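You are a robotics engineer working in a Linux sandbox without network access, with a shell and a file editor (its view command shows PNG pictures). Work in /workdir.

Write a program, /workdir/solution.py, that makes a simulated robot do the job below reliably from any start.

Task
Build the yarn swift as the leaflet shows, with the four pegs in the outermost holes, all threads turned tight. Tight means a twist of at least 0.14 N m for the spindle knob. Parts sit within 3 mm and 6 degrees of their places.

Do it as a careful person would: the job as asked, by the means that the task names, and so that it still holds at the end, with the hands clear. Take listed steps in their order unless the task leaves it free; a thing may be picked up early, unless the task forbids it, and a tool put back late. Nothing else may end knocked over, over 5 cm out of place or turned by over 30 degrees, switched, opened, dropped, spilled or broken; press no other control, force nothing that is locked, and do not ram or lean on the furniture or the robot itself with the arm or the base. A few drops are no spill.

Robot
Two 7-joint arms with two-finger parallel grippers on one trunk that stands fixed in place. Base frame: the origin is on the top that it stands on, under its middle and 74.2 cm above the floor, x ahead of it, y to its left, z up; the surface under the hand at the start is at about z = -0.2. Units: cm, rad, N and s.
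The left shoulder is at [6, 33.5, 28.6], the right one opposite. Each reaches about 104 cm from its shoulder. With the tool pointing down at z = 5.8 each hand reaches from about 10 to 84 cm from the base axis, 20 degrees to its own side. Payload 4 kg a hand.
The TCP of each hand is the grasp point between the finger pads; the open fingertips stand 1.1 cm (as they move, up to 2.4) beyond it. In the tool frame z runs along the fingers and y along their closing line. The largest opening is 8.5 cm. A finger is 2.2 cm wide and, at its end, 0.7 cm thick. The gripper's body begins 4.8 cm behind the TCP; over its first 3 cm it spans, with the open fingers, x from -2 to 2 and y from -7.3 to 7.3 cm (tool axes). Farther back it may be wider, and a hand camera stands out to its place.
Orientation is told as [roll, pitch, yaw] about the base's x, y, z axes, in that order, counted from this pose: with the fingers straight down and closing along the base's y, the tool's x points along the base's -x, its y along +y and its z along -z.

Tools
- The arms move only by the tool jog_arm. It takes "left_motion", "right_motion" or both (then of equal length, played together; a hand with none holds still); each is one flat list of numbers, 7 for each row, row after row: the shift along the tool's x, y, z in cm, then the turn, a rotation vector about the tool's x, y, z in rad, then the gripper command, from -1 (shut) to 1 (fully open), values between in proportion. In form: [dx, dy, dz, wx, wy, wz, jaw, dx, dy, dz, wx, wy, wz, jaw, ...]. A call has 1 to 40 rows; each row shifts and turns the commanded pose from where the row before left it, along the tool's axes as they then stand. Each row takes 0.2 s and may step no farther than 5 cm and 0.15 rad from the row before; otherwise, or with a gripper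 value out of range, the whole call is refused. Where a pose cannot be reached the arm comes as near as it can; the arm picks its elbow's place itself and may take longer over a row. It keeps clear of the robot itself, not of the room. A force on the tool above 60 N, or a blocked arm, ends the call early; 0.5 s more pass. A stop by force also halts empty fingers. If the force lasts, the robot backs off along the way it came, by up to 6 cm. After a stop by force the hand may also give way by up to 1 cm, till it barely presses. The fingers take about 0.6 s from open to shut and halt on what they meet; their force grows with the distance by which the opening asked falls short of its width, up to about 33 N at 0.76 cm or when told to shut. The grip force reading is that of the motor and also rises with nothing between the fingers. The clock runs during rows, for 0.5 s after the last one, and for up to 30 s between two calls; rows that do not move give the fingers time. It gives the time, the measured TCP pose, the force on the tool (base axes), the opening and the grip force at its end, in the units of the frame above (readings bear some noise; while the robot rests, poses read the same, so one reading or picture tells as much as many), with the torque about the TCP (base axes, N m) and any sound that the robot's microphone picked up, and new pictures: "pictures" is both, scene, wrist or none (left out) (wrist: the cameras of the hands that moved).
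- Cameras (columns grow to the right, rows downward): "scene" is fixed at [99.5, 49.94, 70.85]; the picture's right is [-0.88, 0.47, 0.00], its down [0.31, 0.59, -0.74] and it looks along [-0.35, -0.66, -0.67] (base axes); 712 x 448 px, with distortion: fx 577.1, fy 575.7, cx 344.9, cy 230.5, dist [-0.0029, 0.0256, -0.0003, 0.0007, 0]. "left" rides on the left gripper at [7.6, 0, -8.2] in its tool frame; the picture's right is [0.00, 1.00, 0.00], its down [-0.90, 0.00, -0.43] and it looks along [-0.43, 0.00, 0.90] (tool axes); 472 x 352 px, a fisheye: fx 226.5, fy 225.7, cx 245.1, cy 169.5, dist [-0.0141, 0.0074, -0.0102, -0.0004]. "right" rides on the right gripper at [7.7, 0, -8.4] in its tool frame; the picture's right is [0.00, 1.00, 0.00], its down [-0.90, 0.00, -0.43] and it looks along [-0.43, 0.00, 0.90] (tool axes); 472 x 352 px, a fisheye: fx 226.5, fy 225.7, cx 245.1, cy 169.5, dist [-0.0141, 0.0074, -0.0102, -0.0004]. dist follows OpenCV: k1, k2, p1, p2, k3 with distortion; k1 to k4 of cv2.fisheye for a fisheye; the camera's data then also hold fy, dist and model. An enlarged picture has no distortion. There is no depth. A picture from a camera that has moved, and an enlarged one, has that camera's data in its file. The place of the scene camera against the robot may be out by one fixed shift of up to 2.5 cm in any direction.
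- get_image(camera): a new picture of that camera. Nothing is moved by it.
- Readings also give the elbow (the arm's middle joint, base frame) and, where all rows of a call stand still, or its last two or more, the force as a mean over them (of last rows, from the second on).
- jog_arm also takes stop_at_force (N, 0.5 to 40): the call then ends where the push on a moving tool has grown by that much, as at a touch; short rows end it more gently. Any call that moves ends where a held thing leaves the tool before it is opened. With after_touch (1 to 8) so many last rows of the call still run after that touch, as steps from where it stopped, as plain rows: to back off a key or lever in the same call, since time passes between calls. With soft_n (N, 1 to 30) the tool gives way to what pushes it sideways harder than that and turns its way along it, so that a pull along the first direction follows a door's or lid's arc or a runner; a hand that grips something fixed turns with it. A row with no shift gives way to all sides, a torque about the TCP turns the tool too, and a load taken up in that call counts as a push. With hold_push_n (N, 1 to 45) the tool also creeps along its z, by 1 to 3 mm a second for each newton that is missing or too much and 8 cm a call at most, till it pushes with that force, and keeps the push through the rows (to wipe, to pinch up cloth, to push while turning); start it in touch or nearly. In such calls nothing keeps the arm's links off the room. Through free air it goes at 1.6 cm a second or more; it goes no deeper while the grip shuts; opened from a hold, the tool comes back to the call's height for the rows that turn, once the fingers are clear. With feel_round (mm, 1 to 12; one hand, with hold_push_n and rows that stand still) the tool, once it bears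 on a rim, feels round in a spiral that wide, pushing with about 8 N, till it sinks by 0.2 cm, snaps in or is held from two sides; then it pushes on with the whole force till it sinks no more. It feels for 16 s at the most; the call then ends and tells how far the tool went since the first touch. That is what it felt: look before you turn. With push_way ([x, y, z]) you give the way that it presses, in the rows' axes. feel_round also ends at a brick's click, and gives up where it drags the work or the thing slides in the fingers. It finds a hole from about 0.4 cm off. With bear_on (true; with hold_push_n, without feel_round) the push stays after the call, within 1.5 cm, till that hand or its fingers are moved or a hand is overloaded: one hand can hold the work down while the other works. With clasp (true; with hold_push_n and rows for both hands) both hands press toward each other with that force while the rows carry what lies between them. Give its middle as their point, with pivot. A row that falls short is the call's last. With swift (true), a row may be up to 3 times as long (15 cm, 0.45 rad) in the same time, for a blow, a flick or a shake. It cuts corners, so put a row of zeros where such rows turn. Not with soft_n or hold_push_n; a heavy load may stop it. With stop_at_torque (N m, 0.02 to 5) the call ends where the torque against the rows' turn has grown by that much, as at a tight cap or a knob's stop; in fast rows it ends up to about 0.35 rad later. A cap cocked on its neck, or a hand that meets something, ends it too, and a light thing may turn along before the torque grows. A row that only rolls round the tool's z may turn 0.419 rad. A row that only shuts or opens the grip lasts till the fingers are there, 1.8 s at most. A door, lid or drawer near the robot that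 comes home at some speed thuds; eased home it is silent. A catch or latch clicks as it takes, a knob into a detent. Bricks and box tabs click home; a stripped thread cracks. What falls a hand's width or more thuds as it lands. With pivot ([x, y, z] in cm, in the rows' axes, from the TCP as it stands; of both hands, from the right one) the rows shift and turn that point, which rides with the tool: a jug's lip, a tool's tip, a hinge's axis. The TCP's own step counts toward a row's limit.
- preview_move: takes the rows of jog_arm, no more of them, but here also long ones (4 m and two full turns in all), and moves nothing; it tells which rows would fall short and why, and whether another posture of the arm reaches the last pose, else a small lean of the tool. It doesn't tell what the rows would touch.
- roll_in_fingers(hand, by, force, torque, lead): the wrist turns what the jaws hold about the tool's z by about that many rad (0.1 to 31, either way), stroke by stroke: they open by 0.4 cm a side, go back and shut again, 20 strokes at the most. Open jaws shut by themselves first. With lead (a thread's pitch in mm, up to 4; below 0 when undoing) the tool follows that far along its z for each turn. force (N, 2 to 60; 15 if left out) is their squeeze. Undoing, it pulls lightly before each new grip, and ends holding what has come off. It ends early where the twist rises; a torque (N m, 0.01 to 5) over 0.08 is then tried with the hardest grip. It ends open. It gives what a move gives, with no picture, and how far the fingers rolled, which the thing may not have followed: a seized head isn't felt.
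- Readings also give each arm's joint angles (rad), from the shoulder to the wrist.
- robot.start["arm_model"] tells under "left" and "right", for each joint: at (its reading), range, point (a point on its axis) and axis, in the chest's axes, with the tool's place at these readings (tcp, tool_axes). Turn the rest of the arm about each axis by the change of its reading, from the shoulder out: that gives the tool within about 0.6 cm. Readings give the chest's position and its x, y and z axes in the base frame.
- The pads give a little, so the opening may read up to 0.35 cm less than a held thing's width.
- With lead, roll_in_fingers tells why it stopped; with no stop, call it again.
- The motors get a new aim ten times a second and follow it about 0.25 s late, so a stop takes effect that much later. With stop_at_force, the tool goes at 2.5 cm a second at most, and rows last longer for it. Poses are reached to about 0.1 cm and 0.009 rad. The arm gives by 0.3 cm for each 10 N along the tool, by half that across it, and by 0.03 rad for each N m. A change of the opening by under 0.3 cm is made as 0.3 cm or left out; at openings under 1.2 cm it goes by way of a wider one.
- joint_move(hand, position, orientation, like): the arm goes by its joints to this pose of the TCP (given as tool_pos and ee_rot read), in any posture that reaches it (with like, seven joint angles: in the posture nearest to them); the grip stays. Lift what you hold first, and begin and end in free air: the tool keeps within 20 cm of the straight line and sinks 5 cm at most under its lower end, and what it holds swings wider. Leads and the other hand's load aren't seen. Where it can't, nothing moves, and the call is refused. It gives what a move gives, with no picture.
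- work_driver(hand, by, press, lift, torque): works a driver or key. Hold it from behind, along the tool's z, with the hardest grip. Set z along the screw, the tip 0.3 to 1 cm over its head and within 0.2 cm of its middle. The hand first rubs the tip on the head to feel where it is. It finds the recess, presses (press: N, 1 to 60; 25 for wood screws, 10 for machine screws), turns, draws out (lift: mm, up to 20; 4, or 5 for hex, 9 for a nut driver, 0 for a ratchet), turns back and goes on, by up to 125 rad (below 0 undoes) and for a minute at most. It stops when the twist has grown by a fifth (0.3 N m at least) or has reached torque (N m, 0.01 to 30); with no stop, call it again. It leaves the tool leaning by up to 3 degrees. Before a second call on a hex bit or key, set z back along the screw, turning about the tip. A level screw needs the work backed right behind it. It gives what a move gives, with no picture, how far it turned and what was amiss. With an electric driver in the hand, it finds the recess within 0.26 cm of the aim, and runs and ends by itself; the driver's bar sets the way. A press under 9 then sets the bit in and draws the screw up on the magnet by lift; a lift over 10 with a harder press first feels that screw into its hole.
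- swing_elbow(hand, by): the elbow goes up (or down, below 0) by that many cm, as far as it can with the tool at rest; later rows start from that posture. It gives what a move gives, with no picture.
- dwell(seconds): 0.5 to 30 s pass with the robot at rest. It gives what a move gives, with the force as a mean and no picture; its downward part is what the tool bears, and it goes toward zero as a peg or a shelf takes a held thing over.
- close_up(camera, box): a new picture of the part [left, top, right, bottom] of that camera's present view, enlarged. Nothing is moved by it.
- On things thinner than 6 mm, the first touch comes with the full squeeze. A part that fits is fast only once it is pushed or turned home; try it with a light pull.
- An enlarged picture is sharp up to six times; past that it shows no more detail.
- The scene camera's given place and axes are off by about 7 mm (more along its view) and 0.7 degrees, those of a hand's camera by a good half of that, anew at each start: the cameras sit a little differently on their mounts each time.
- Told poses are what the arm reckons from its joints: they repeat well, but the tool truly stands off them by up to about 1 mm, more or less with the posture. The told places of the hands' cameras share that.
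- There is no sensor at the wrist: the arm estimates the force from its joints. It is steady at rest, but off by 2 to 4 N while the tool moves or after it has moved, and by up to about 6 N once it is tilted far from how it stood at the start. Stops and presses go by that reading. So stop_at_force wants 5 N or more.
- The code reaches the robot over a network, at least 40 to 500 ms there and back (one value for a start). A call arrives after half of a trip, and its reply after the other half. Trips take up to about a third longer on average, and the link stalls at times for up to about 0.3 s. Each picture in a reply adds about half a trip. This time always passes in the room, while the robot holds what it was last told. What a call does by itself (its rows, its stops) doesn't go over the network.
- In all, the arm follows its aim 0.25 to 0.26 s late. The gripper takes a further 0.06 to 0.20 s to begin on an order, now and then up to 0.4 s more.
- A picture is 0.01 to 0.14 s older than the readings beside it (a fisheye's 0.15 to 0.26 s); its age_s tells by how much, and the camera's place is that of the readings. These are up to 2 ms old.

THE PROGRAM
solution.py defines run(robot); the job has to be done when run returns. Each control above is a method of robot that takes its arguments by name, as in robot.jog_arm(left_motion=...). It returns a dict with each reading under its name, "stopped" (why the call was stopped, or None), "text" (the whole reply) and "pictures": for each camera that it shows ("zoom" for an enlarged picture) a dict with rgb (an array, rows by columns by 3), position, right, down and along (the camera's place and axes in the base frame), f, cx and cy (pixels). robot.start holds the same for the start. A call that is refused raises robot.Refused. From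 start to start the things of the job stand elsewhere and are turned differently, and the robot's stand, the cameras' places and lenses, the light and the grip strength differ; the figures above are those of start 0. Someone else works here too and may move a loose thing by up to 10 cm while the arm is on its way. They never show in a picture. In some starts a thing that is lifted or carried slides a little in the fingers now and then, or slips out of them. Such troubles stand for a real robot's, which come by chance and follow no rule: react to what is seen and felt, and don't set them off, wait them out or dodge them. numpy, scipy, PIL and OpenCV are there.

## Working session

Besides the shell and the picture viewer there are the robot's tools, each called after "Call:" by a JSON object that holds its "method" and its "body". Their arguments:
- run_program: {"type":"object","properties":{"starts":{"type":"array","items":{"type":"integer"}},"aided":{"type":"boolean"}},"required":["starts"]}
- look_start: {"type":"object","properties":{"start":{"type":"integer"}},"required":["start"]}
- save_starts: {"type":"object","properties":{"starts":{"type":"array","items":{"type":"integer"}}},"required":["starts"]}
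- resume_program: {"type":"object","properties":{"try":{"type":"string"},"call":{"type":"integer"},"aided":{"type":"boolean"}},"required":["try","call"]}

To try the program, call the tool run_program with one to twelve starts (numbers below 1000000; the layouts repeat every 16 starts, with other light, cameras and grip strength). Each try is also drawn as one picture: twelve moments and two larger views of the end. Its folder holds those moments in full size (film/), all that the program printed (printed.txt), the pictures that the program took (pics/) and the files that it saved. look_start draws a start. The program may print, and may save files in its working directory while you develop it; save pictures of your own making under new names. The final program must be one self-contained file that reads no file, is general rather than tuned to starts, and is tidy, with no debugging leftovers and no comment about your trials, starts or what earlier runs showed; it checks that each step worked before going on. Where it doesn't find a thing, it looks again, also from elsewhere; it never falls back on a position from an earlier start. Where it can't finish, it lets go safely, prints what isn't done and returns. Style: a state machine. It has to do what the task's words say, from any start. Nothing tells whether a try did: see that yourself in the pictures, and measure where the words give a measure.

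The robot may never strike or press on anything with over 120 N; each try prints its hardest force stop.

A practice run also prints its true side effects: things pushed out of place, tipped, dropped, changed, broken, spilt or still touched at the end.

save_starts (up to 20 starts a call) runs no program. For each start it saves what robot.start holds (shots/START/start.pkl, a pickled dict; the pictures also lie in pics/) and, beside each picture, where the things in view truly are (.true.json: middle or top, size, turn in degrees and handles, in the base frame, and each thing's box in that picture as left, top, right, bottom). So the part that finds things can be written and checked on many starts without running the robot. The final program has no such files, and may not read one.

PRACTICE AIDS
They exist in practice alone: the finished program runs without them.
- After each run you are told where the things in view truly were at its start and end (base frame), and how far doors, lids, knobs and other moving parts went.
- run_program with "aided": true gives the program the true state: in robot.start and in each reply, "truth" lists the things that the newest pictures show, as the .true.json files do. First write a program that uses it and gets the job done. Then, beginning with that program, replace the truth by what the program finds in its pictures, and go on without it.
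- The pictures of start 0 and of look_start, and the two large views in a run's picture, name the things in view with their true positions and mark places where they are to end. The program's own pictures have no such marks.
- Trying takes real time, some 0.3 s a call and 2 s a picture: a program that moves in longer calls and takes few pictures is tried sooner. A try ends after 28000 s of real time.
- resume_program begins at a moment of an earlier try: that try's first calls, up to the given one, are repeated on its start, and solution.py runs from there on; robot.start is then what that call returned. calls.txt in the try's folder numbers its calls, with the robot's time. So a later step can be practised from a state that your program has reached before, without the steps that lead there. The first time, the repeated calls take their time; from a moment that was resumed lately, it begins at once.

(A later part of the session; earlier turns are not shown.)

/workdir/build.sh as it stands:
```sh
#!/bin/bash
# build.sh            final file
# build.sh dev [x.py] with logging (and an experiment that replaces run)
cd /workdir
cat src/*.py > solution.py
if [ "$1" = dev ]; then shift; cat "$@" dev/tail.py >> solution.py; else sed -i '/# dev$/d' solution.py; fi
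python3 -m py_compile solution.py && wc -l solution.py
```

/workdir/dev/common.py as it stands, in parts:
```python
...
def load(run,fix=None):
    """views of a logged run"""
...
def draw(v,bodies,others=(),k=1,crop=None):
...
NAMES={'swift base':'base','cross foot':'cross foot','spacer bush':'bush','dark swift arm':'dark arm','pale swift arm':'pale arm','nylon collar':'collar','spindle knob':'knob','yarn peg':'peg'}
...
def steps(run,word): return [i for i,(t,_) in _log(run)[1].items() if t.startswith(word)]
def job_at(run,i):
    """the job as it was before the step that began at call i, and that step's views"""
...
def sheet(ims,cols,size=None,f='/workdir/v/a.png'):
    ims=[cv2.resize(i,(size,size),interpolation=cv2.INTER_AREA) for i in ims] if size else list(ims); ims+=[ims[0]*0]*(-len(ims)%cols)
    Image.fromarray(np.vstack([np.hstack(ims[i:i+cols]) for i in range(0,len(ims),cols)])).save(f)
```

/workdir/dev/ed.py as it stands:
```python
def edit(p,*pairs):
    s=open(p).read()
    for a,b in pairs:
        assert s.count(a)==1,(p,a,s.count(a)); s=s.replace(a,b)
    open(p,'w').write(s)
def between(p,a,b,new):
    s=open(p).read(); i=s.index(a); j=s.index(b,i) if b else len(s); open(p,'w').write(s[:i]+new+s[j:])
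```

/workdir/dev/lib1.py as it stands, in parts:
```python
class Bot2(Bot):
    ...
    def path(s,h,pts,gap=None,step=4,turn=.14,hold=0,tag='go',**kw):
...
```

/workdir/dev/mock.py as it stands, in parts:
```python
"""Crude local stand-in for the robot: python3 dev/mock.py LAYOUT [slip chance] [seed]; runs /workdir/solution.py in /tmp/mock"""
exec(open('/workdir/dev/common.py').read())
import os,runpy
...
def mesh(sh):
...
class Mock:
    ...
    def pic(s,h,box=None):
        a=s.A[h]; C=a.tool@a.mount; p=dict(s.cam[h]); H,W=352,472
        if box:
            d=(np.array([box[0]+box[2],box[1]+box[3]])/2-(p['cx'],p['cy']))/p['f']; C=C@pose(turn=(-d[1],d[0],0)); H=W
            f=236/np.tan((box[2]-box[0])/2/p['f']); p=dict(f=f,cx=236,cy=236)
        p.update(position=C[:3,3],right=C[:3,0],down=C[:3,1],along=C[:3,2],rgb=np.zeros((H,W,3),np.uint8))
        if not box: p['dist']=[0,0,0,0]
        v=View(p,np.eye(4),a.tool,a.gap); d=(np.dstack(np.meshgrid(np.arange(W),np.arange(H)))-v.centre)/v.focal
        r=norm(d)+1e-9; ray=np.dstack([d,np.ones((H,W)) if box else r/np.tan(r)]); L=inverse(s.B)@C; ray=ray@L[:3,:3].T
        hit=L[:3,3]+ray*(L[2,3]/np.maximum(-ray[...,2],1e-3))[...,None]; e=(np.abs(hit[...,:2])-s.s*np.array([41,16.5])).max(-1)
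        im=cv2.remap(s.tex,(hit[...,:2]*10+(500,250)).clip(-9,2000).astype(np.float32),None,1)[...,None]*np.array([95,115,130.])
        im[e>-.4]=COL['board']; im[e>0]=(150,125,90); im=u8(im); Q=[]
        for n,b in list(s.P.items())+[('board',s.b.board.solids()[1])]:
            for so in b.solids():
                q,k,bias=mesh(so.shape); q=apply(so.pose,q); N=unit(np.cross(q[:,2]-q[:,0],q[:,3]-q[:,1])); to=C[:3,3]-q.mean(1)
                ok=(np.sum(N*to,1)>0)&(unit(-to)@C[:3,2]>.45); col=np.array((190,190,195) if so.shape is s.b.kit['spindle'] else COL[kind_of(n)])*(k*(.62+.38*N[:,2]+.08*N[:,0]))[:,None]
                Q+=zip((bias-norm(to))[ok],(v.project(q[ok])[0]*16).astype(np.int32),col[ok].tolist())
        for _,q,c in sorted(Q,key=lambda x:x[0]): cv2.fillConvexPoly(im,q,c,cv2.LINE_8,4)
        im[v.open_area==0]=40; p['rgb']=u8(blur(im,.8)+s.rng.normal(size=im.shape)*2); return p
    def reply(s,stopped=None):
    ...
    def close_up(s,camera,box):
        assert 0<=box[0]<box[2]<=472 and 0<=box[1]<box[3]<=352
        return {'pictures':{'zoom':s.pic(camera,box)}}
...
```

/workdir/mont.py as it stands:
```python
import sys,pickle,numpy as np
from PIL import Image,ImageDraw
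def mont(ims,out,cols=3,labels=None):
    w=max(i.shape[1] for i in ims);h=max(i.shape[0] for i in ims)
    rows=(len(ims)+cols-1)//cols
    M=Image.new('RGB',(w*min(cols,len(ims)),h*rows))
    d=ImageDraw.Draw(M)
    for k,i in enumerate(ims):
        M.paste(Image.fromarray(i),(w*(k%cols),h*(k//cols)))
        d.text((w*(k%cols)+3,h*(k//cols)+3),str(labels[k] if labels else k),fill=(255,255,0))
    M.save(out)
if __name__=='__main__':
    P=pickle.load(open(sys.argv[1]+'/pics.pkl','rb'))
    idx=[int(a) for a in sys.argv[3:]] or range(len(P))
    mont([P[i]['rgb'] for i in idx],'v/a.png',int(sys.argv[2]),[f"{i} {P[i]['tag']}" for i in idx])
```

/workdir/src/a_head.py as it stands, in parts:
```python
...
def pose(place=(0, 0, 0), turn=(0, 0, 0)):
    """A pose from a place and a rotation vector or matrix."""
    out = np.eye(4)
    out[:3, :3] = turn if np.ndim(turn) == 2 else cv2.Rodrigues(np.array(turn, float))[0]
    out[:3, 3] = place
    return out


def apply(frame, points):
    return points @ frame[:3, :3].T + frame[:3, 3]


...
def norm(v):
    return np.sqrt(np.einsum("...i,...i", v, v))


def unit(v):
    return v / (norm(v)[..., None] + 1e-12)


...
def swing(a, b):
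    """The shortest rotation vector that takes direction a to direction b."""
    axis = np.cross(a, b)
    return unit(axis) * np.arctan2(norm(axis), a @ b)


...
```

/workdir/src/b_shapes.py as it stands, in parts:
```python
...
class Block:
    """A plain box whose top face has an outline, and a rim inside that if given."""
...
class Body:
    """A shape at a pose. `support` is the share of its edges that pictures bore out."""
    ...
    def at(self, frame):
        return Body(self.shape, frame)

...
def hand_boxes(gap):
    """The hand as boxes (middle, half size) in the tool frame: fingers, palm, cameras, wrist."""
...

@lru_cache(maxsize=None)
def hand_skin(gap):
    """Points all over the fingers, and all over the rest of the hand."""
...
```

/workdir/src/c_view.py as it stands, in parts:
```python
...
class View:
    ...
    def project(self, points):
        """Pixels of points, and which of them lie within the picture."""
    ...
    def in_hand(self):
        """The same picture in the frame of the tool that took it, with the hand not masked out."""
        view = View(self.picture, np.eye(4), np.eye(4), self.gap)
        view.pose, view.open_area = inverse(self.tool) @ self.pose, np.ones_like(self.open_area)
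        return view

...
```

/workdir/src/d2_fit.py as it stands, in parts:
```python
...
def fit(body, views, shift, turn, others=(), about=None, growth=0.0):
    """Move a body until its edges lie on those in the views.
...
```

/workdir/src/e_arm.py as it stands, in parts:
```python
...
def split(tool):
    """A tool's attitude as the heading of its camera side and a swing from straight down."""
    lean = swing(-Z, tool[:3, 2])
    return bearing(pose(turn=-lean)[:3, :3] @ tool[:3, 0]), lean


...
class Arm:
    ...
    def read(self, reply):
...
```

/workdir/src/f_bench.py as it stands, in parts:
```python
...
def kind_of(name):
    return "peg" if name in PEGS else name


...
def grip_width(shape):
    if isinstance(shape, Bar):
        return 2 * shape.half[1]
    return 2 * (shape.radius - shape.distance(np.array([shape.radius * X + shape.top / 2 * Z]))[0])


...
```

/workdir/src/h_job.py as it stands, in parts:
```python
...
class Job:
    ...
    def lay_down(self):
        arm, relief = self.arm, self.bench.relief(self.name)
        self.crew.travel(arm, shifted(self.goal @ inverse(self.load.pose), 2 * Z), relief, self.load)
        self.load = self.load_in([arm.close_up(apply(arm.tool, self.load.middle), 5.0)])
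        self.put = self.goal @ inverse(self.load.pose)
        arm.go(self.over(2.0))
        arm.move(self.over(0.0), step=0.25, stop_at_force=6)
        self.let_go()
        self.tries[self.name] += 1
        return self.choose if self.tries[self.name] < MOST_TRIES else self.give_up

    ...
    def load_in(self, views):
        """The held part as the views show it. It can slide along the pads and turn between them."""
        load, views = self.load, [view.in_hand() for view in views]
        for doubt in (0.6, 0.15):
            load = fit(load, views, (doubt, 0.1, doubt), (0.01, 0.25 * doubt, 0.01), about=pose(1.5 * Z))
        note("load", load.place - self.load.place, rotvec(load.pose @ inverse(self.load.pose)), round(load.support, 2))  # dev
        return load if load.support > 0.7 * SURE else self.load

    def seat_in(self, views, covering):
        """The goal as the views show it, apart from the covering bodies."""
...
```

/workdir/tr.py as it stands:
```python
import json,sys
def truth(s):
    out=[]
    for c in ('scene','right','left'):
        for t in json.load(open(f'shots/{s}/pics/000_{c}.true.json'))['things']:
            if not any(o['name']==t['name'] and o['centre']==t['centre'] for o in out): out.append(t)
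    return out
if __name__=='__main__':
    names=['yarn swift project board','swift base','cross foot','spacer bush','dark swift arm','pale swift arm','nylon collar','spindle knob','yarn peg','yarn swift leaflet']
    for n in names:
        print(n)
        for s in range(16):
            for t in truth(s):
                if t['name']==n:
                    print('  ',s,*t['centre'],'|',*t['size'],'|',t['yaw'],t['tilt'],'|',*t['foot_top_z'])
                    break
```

```bash
cd /workdir && sed -n '/take_stock/,/reach bush/p' /tmp/mock0/notes.txt | cut -c1-150 | sed 's/  */ /g' | head -50; echo ....; sed -n '/choose knob/,$p' /tmp/mock0/notes.txt | cut -c1-150 | sed 's/  */ /g'| head -70
```

```text
== 26 take_stock board
inspect base [56.908 2.483 5.369] 0.44 -> [56.922 2.507 5.329] 0.0 0.47
inspect pale arm [ 44.908 -25.611 1.718] 0.66 -> [ 44.882 -25.601 1.684] 0.04 0.69
inspect dark arm [ 51.519 -20.69 1.684] 0.58 -> [ 51.528 -20.693 1.688] 0.04 0.62
inspect cross foot [ 76.157 -40.434 1.737] 0.63 -> [ 76.216 -40.506 1.643] 0.33 0.68
inspect collar [ 68.045 -24.903 1.381] 0.53 -> [ 68.005 -24.901 1.202] 0.0 0.34
inspect bush [ 70.586 -10.216 2.191] 0.56 -> [ 70.604 -10.2 2.087] 0.0 0.64
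inspect knob [ 60.916 -38.29 1.877] 0.6 -> [ 60.902 -38.3 1.814] 0.0 0.69
== 60 choose knob
swift base [56.917 2.5 0.703] -0.0 0.46
inspect dark arm [ 51.528 -20.693 1.68 ] 0.0 -> [ 51.528 -20.698 1.686] 0.04 0.63
plan dark arm right False 0.9 [ 51.528 -20.971 3.49 ] [ 68.372 -16.725 3.49 ]
== 68 reach dark arm
reach [-0.031 0.014 0. ] 0.49
== 70 grip dark arm
== 74 lay_down dark arm
load [-0.191 0.003 0.434] [ 0.001 0.11 -0. ] 0.32
== 79 choose dark arm
swift base [56.907 2.506 0.703] 0.0 0.46
inspect cross foot [ 76.216 -40.506 1.643] 0.68 -> [ 76.206 -40.504 1.704] 0.35 0.67
plan cross foot right False 1.2 [ 76.186 -40.347 3.595] [ 63.31 -31.895 4.182]
== 87 reach cross foot
reach [-0.004 -0.014 0. ] 0.69
== 89 grip cross foot
== 93 lay_down cross foot
load [-0.007 0.003 0.031] [-0.001 -0.004 -0.002] 0.62
== 98 choose cross foot
swift base [56.917 2.502 0.703] -0.1 0.46
inspect cross foot [ 63.428 -32.001 2.291] 0.0 -> [ 63.413 -31.985 1.713] 0.0 0.66
plan cross foot right True 1.0 [ 60.015 -28.89 3.587] [52.327 2.261 3.587]
== 106 reach cross foot
reach [ 0.011 -0.007 0. ] 0.62
== 108 grip cross foot
== 112 align cross foot
load [ 0.026 0.001 -0.085] [0. 0.002 0.001] 0.64
host [-0.015 -0.002 0.026] [-0. 0. -0.] 0.48
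tip [ 0.004 0.001 -0.029] 0.5
== 116 enter cross foot
enter depth 0.9 [0. 0.] [0. 0. 0.]
load [-0.016 -0. 0.015] [ 0.001 -0.003 -0.001] 0.62
net depth 0.88
== 120 lower cross foot
lower [0. 0. 0.1] [0. 0. 0.]
== 122 check cross foot
host [0.002 0.002 0.105] [ 0. -0. 0.] 0.5
check [-0.015 -0. -0.071] 1.0 0.61
== 126 choose cross foot
swift base [56.914 2.504 0.703] -0.0 0.51
inspect bush [ 70.604 -10.2 2.07 ] 0.0 -> [ 70.604 -10.2 2.086] 0.0 0.63
plan bush right True 0.5 [ 70.498 -10.288 3.906] [56.921 2.366 5.86 ]
....
== 60 choose knob
swift base [56.917 2.5 0.703] -0.0 0.46
inspect dark arm [ 51.528 -20.693 1.68 ] 0.0 -> [ 51.528 -20.698 1.686] 0.04 0.63
plan dark arm right False 0.9 [ 51.528 -20.971 3.49 ] [ 68.372 -16.725 3.49 ]
== 68 reach dark arm
reach [-0.031 0.014 0. ] 0.49
== 70 grip dark arm
== 74 lay_down dark arm
load [-0.191 0.003 0.434] [ 0.001 0.11 -0. ] 0.32
== 79 choose dark arm
swift base [56.907 2.506 0.703] 0.0 0.46
inspect cross foot [ 76.216 -40.506 1.643] 0.68 -> [ 76.206 -40.504 1.704] 0.35 0.67
plan cross foot right False 1.2 [ 76.186 -40.347 3.595] [ 63.31 -31.895 4.182]
== 87 reach cross foot
reach [-0.004 -0.014 0. ] 0.69
== 89 grip cross foot
== 93 lay_down cross foot
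load [-0.007 0.003 0.031] [-0.001 -0.004 -0.002] 0.62
== 98 choose cross foot
swift base [56.917 2.502 0.703] -0.1 0.46
inspect cross foot [ 63.428 -32.001 2.291] 0.0 -> [ 63.413 -31.985 1.713] 0.0 0.66
plan cross foot right True 1.0 [ 60.015 -28.89 3.587] [52.327 2.261 3.587]
== 106 reach cross foot
reach [ 0.011 -0.007 0. ] 0.62
== 108 grip cross foot
== 112 align cross foot
load [ 0.026 0.001 -0.085] [0. 0.002 0.001] 0.64
host [-0.015 -0.002 0.026] [-0. 0. -0.] 0.48
tip [ 0.004 0.001 -0.029] 0.5
== 116 enter cross foot
enter depth 0.9 [0. 0.] [0. 0. 0.]
load [-0.016 -0. 0.015] [ 0.001 -0.003 -0.001] 0.62
net depth 0.88
== 120 lower cross foot
lower [0. 0. 0.1] [0. 0. 0.]
== 122 check cross foot
host [0.002 0.002 0.105] [ 0. -0. 0.] 0.5
check [-0.015 -0. -0.071] 1.0 0.61
== 126 choose cross foot
swift base [56.914 2.504 0.703] -0.0 0.51
inspect bush [ 70.604 -10.2 2.07 ] 0.0 -> [ 70.604 -10.2 2.086] 0.0 0.63
plan bush right True 0.5 [ 70.498 -10.288 3.906] [56.921 2.366 5.86 ]
== 134 reach bush
reach [-0.001 0.009 0. ] 0.52
== 136 grip bush
== 140 align bush
load [ 0.034 0.005 -0.059] [-0. -0.007 -0. ] 0.46
host [-0.016 0.015 0.028] [ 0. 0. -0.] 0.6
tip [ 0.006 -0.004 0.021] 0.37
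== 144 enter bush
enter depth 0.9 [-0. -0.] [0. 0. 0.]
load [-0.012 0.003 0.018] [-0.001 0.003 -0. ] 0.55
net depth 0.88
== 148 lower bush
lower [-0. -0. 0.091] [0. 0. 0.]
== 150 check bush
host [-0.014 -0.002 0.007] [-0. 0. 0.] 0.69
check [-0. 0.001 0.027] 1.0 0.67
== 154 choose bush
swift base [56.91 2.507 0.703] -0.0 0.52
inspect dark arm [ 68.646 -16.711 1.68 ] 0.0 -> [ 68.911 -16.698 1.683] 0.0 0.65
plan dark arm right True 0.9 [ 64.743 -16.912 3.49 ] [53.809 5.301 8.179]
== 162 reach dark arm
reach [0.011 0.004 0. ] 0.47
== 164 grip dark arm
== 168 align dark arm
load [ 0.014 0.003 -0.022] [ 0. 0.01 -0. ] 0.48
host [-0.002 -0.014 0.049] [-0. -0. 0.] 0.56
tip [-0.001 0.002 -0.035] 0.49
== 172 enter dark arm
```

```bash
cd /workdir && sed -n '/reach peg 1/,$p' /tmp/mock0/notes.txt | cut -c1-150 | sed 's/  */ /g'| head -75 | grep -v -E "^(swift|reach)"
```

```text
== 343 reach peg 1
== 346 grip peg 1
== 350 align peg 1
load [ 0.071 0.006 -0.143] [-0.017 -0.005 -0.002] 0.21
host [ 0.017 -0.041 0.07 ] [0. 0. 0.] 0.69
== 354 enter peg 1
enter depth 0.9 [-0. 0.] [0. 0. 0.]
load [-0.152 0.014 0.285] [0.002 0.012 0. ] 0.3
net depth 0.56
== 358 lower peg 1
lower [-0. 0. -0.] [0. 0. 0.]
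== 360 check peg 1
host [-0.005 -0.022 0.029] [ 0. 0. -0.001] 0.71
check [ 0.078 -0.049 -0.028] 1.0 0.59
== 364 choose peg 1
inspect peg 2 [52.486 23.958 6.565] 0.0 -> [52.486 23.959 6.562] 0.0 0.74
plan peg 2 left True 0.6 [52.009 23.65 8.901] [69.462 -9.003 13.594]
== 372 reach peg 2
== 374 grip peg 2
== 378 align peg 2
load [-0.697 0.03 1.485] [-0.004 0.092 -0.001] 0.23
host [ 0.029 -0.027 -0.123] [ 0. 0. -0.001] 0.63
== 382 enter peg 2
enter depth 0.9 [ 0. -0.] [0. 0. 0.]
load [ 0.023 0.039 -0.044] [-0.003 -0.002 -0.001] 0.23
net depth 0.86
== 386 lower peg 2
lower [ 0. 0. -0.] [0. 0. 0.]
== 388 check peg 2
host [ 0.012 -0.021 -0.139] [ 0. 0. -0.] 0.69
check [-0.088 0.022 1.086] 0.4 0.07
SETBACK it isn't in its place
== 392 recover peg 2
== 392 choose peg 2
inspect peg 2 [69.969 -9.261 11.254] 0.0 -> [66.024 -8.639 3.429] 1.63 0.2
inspect peg 2 [ 73.043 -16.812 2.597] 0.46 -> [ 73.217 -17.038 1.791] 1.57 0.59
plan peg 2 right True 2.3 [ 71.493 -18.249 3.186] [ 70.041 -10.662 13.359]
== 407 reach peg 2
== 409 grip peg 2
== 413 align peg 2
load [-0.218 0.004 0.669] [-0.002 0.02 0.001] 0.39
host [ 0.009 -0.074 -0.119] [ 0. 0. -0.005] 0.54
== 417 enter peg 2
enter depth 0.76 [-0. 0.] [0. 0. 0.]
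load [ 0.221 -0.002 -0.716] [ 0.001 -0.017 -0.001] 0.55
net depth 0.07
== 421 lift_off peg 2
== 422 align peg 2
load [-0.223 0.013 0.719] [-0.003 0.018 0.002] 0.39
host [ 0.009 -0.071 -0.121] [ 0. 0. -0.005] 0.54
== 426 enter peg 2
enter depth 0.76 [-0. -0.] [0. 0. 0.]
load [ 0.228 -0.011 -0.734] [ 0.002 -0.02 -0.001] 0.56
net depth 0.05
== 430 lift_off peg 2
SETBACK it doesn't go on in this grip
== 431 recover peg 2
== 431 lay_down peg 2
load [-0.002 -0.004 0.014] [ 0.003 0.002 -0.002] 0.4
== 436 choose peg 2
inspect peg 2 [ 73.225 -17.03 1.791] 0.0 -> [ 73.246 -17.014 1.79 ] 1.57 0.59
plan peg 2 right True 2.3 [ 71.523 -18.223 3.187] [ 70.04 -10.663 13.359]
== 444 reach peg 2
== 446 grip peg 2
== 450 align peg 2
```

```bash
cd /workdir && cat > /tmp/t.py <<'EOF'
exec(open('dev/common.py').read())
ims=[]
for run,w,k in(('020_start14','align peg 1',0),('020_start4','align peg 2',1),('020_start5','align knob',0),('020_start14','align collar',0),('020_start14','align dark',0),('020_start5','align bush',1)):
    j,V=job_at(run,steps(run,w)[0]); l=j.load_in(V); v=V[k].in_hand(); ims.append(draw(v,[l]))
sheet(ims,3,440)
EOF
python3 /tmp/t.py >/dev/null
```

```text
(no output)
```

View /workdir/v/a.png

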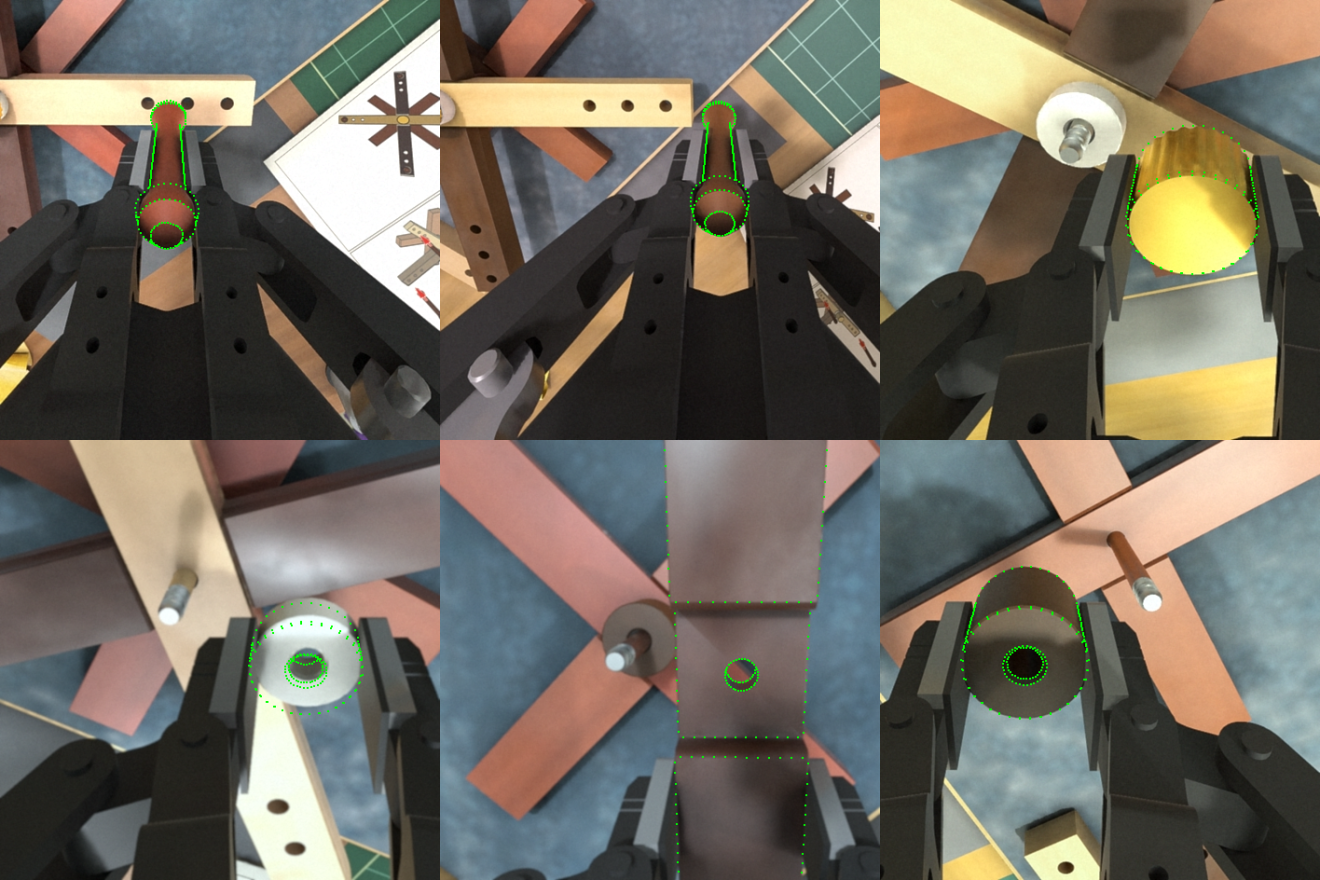

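```bash
cd /workdir && cat > dev/t22.py <<'EOF'
"""in-hand fits against truth: lateral miss in tool x,y"""
exec(open('dev/common.py').read())
def note(*w): pass
def fingers(w): return [Body(Block(1,*2*h[:2],-h[2],h[2]),pose(m)) for m,h in hand_boxes(w)[:8]]
def var(j,V,sx,occ):
    l=j.load; W=[v.in_hand() for v in V]; F=fingers(grip_width(l.shape)+.06)*occ
    ab=pose(1.5*Z,swing(Z,-V[0].tool[2,:3]))
    for d in(.6,.15): l=fit(l,W,(sx or d,.1,d),(.01,.25*d,.01),F,about=ab)
    return l
R=[]
for run in sys.argv[2:]:
  for i in steps(run,'align '+sys.argv[1]):
    j,V=job_at(run,i)
    nxt=[k for k in steps(run,'check '+j.name) if k>i]
    if len(V)<2 or not nxt: continue
    near=lambda T,p:np.array(min((t['centre'] for t in T if NAMES.get(t['name'])==kind_of(j.name)),key=lambda c:norm(c-p)))
    seat=j.seat_in(V,[j.load.at(v.tool@j.load.pose) for v in V]); sm=apply(seat,j.load.shape.middle)
    es=sm-near(job_at(run,nxt[0])[1][-1].truth,sm); row=[]; S=[]
    for l in(j.load,var(j,V,0,0),var(j,V,0,1),var(j,V,.025,1),var(j,V,.012,1)):
        mid=apply(V[-1].tool,l.middle); e=mid-near(V[-1].truth,mid)-es; row.append(e@pose(turn=split(V[-1].tool)[0]*Z)[:3,:3]); S.append(l.support)
    R.append(row); print(run[4:],i,j.name,np.round(np.array(row)[:,0],2),np.round(np.array(row)[[0,2],1],2),np.round(S[1:],2))
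print(np.mean(R,0).T,np.sqrt(np.mean(np.square(R),0)).T,sep='\n')
EOF
python3 dev/t22.py '' 020_start14 020_start4 020_start5 | sed 's/  */ /g'
```

```text
start14 76 cross foot [0.1 0.18 0.18 0.18 0.16] [0.08 0.05] [0.66 0.67 0.67 0.65]
start14 104 bush [0.12 0.04 0.04 0.05 0.08] [0.09 0.05] [0.36 0.36 0.36 0.35]
start14 132 dark arm [-0.07 -0.05 -0.04 -0.04 -0.05] [0.14 0.08] [0.52 0.52 0.52 0.52]
start14 141 dark arm [-0.07 -0.07 -0.07 -0.07 -0.07] [0.04 0.04] [0.41 0.41 0.41 0.41]
start14 169 pale arm [-0.12 -0.06 -0.06 -0.06 -0.08] [-0.06 -0.08] [0.63 0.63 0.63 0.63]
start14 197 collar [ 0.06 -0.07 -0.07 0.03 0.06] [-0.01 0. ] [0.28 0.28 0.27 0.27]
start14 225 knob [-0.09 0.03 0.03 -0.06 -0.09] [0.06 0.07] [0.41 0.41 0.37 0.36]
start14 368 peg 1 [-0.2 -0.01 0. -0.12 -0.17] [-0.04 -0.09] [0.46 0.46 0.44 0.39]
start14 396 peg 2 [0.09 0.05 0.07 0.07 0.08] [-0.02 -0.06] [0.35 0.35 0.35 0.35]
start14 424 peg 3 [-0. -0.07 -0.06 -0.03 -0.01] [0.12 0.08] [0.44 0.44 0.44 0.43]
start14 452 peg 4 [ 0.11 -0. 0. 0.07 0.1 ] [ 0.02 -0.02] [0.41 0.42 0.4 0.38]
start4 75 cross foot [0.1 0.07 0.07 0.07 0.08] [0.08 0.06] [0.53 0.53 0.53 0.53]
start4 103 bush [0.1 0.12 0.12 0.12 0.12] [ 0.05 -0.02] [0.58 0.59 0.59 0.58]
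start4 167 dark arm [0.04 0.03 0.03 0.03 0.03] [0.03 0.02] [0.58 0.58 0.58 0.58]
start4 177 dark arm [0.05 0.03 0.03 0.03 0.03] [ 0.02 -0.03] [0.63 0.63 0.63 0.63]
start4 205 pale arm [-0.03 -0.04 -0.04 -0.04 -0.04] [0.02 0. ] [0.82 0.81 0.81 0.81]
start4 233 collar [0.06 0.02 0.02 0.04 0.06] [0.07 0.04] [0.48 0.48 0.48 0.48]
start4 288 knob [-0.1 0.01 0.01 -0.05 -0.09] [-0.04 -0.05] [0.46 0.46 0.44 0.41]
start4 364 peg 1 [ 0.07 -0.03 -0.01 0.03 0.05] [ 0.01 -0.02] [0.43 0.47 0.46 0.44]
start4 392 peg 2 [0.05 0.04 0.05 0.05 0.05] [0.04 0.06] [0.44 0.43 0.42 0.42]
start4 401 peg 2 [-0.09 -0.03 -0.03 -0.06 -0.08] [0.04 0.05] [0.48 0.47 0.47 0.47]
start4 429 peg 3 [0.1 0. 0. 0.05 0.08] [0.01 0.02] [0.42 0.42 0.41 0.4 ]
start4 457 peg 4 [ 0.02 -0.04 -0.04 -0. 0.01] [0.1 0.08] [0.46 0.45 0.44 0.43]
start5 74 cross foot [-0. -0.02 -0.03 -0.03 -0.02] [0.23 0.17] [0.69 0.71 0.71 0.71]
start5 103 bush [-0.23 -0.08 -0.08 -0.11 -0.21] [ 0.01 -0.02] [0.49 0.49 0.48 0.44]
start5 131 dark arm [0.08 0.08 0.08 0.08 0.08] [-0.06 -0.12] [0.68 0.69 0.69 0.69]
start5 159 pale arm [-0.06 -0.01 -0.01 -0.01 -0.02] [-0. -0.04] [0.72 0.72 0.72 0.71]
start5 187 collar [0.06 0.08 0.08 0.07 0.06] [0.11 0.05] [0.59 0.59 0.59 0.59]
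start5 236 knob [-0.05 0.17 0.17 -0.02 -0.04] [ 0.01 -0.04] [0.51 0.51 0.44 0.44]
start5 326 peg 1 [0.18 0.07 0.06 0.12 0.16] [ 0. -0.01] [0.42 0.44 0.42 0.41]
start5 354 peg 2 [0.1 0.03 0.03 0.07 0.09] [ 0.02 -0.05] [0.46 0.46 0.45 0.44]
start5 382 peg 3 [0.13 0.05 0.04 0.09 0.12] [-0.01 -0.07] [0.44 0.49 0.48 0.47]
start5 410 peg 4 [ 0.14 0.02 -0.01 0.08 0.12] [-0.08 -0.11] [0.42 0.43 0.43 0.42]
[[ 0.02 0.017 0.017 0.019 0.02 ]
 [ 0.032 0.002 0.003 0.001 0. ]
 [-0.014 -0.026 -0.021 -0.014 -0.011]]
[[0.1 0.066 0.066 0.073 0.091]
 [0.07 0.065 0.064 0.065 0.064]
 [0.187 0.088 0.086 0.078 0.096]]
```

```bash
cd /workdir && python3 - <<'EOF'
import sys; sys.path.insert(0,'/workdir/dev')
from ed import *
between('src/h_job.py','        load, views = self.load, [view.in_hand()','        note("load"','''        views, fingers = [view.in_hand() for view in views], finger_bodies(grip_width(self.load.shape) + 0.06)
        pinch = pose(1.5 * Z, swing(Z, -self.arm.tool[2, :3]))
        found = []
        for sideways, downward in ((0.15, 0.15), (0.02, 0.6), (0.6, 0.6)):
            load = fit(self.load, views, (sideways, 0.1, downward), (0.01, downward / 4, 0.01), fingers, pinch)
            found.append(fit(load, views, (0.15, 0.1, 0.15), (0.01, 0.04, 0.01), fingers, pinch))
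        load = max(found, key=lambda body: body.support / (1 + 0.3 * norm(body.middle - self.load.middle)))
''')
edit('src/b_shapes.py',('''@lru_cache(maxsize=None)
def hand_skin''','''def finger_bodies(gap):
    return [Body(Block(1, 2 * x, 2 * y, -z, z), pose(middle)) for middle, (x, y, z) in hand_boxes(gap)[:8]]


@lru_cache(maxsize=None)
def hand_skin'''))
edit('src/h_job.py',('arm.close_up(apply(arm.tool, self.load.middle), 5.0)','arm.close_up(apply(arm.tool, self.load.middle), 8.0)'))
edit('dev/mock.py',("        for _,q,c in sorted(Q","""        for so in finger_bodies(a.gap+.05):
            q=apply(a.tool@so.pose,mesh.__wrapped__(so.shape)[0]); to=C[:3,3]-q.mean(1); ok=unit(-to)@C[:3,2]>.3
            Q+=zip(-norm(to)[ok],(v.project(q[ok])[0]*16).astype(np.int32),[(40,40,40)]*len(q))
        for _,q,c in sorted(Q"""),("im[v.open_area==0]=40; ",""))
EOF
./build.sh dev; export OMP_NUM_THREADS=1 OPENBLAS_NUM_THREADS=1; (python3 dev/mock.py 0 2>&1 | grep -v touch | tail -25 > /tmp/m0.txt &  python3 dev/mock.py 3 0.03 1 2>&1 | grep -v touch| tail -45 > /tmp/m1.txt; wait); cat /tmp/m0.txt /tmp/m1.txt
```

```text
1631 solution.py
  MOCK 119 laid dark arm -0.1 0.0
  MOCK 147 laid cross foot -0.1 0.0
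The swift is built.
real 126 cpu 126 calls 453 from 8838
0 t 754 off: {}
  MOCK 385 SLIP pale arm
  MOCK 385 laid pale arm 7.3 0.0
pale arm: the held thing left the tool
  MOCK 406 SLIP pale arm
  MOCK 406 laid pale arm 3.0 0.0
pale arm: the held thing left the tool
  MOCK 428 SLIP pale arm
  MOCK 428 laid pale arm 7.3 0.0
pale arm: the held thing left the tool
  MOCK 448 SLIP pale arm
  MOCK 448 laid pale arm 7.3 0.0
pale arm: the held thing left the tool
  MOCK 468 SLIP pale arm
  MOCK 468 laid pale arm 7.3 0.0
pale arm: the held thing left the tool
  MOCK 535 SLIP collar
  MOCK 535 laid collar 9.7 0.0
collar: the held thing left the tool
  MOCK 560 SLIP collar
  MOCK 560 laid collar 2.6 0.0
collar: the held thing left the tool
  MOCK 623 SLIP knob
  MOCK 623 laid knob 1.0 0.0
knob: the held thing left the tool
  MOCK 900 SLIP peg 1
  MOCK 900 laid peg 1 7.3 1.6
peg 1: the held thing left the tool
  MOCK 942 SLIP peg 1
  MOCK 942 laid peg 1 1.4 1.6
peg 1: the held thing left the tool
  MOCK 1008 SLIP peg 2
  MOCK 1008 laid peg 2 3.3 1.6
peg 2: the held thing left the tool
peg 2: the peg 2 can't be gripped where it is
peg 2: the peg 2 can't be gripped where it is
peg 2: the peg 2 can't be gripped where it is
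peg 2: the peg 2 can't be gripped where it is
peg 2: the peg 2 can't be gripped where it is
peg 2: the peg 2 can't be gripped where it is
peg 2: the peg 2 can't be gripped where it is
peg 2: the peg 2 can't be gripped where it is
peg 2: the peg 2 can't be gripped where it is
Not done: peg 2, peg 3, peg 4
real 285 cpu 284 calls 722 from 8838
3 t 1113 off: {'peg 2': 10.26, 'peg 3': 13.15, 'peg 4': 10.19}
```

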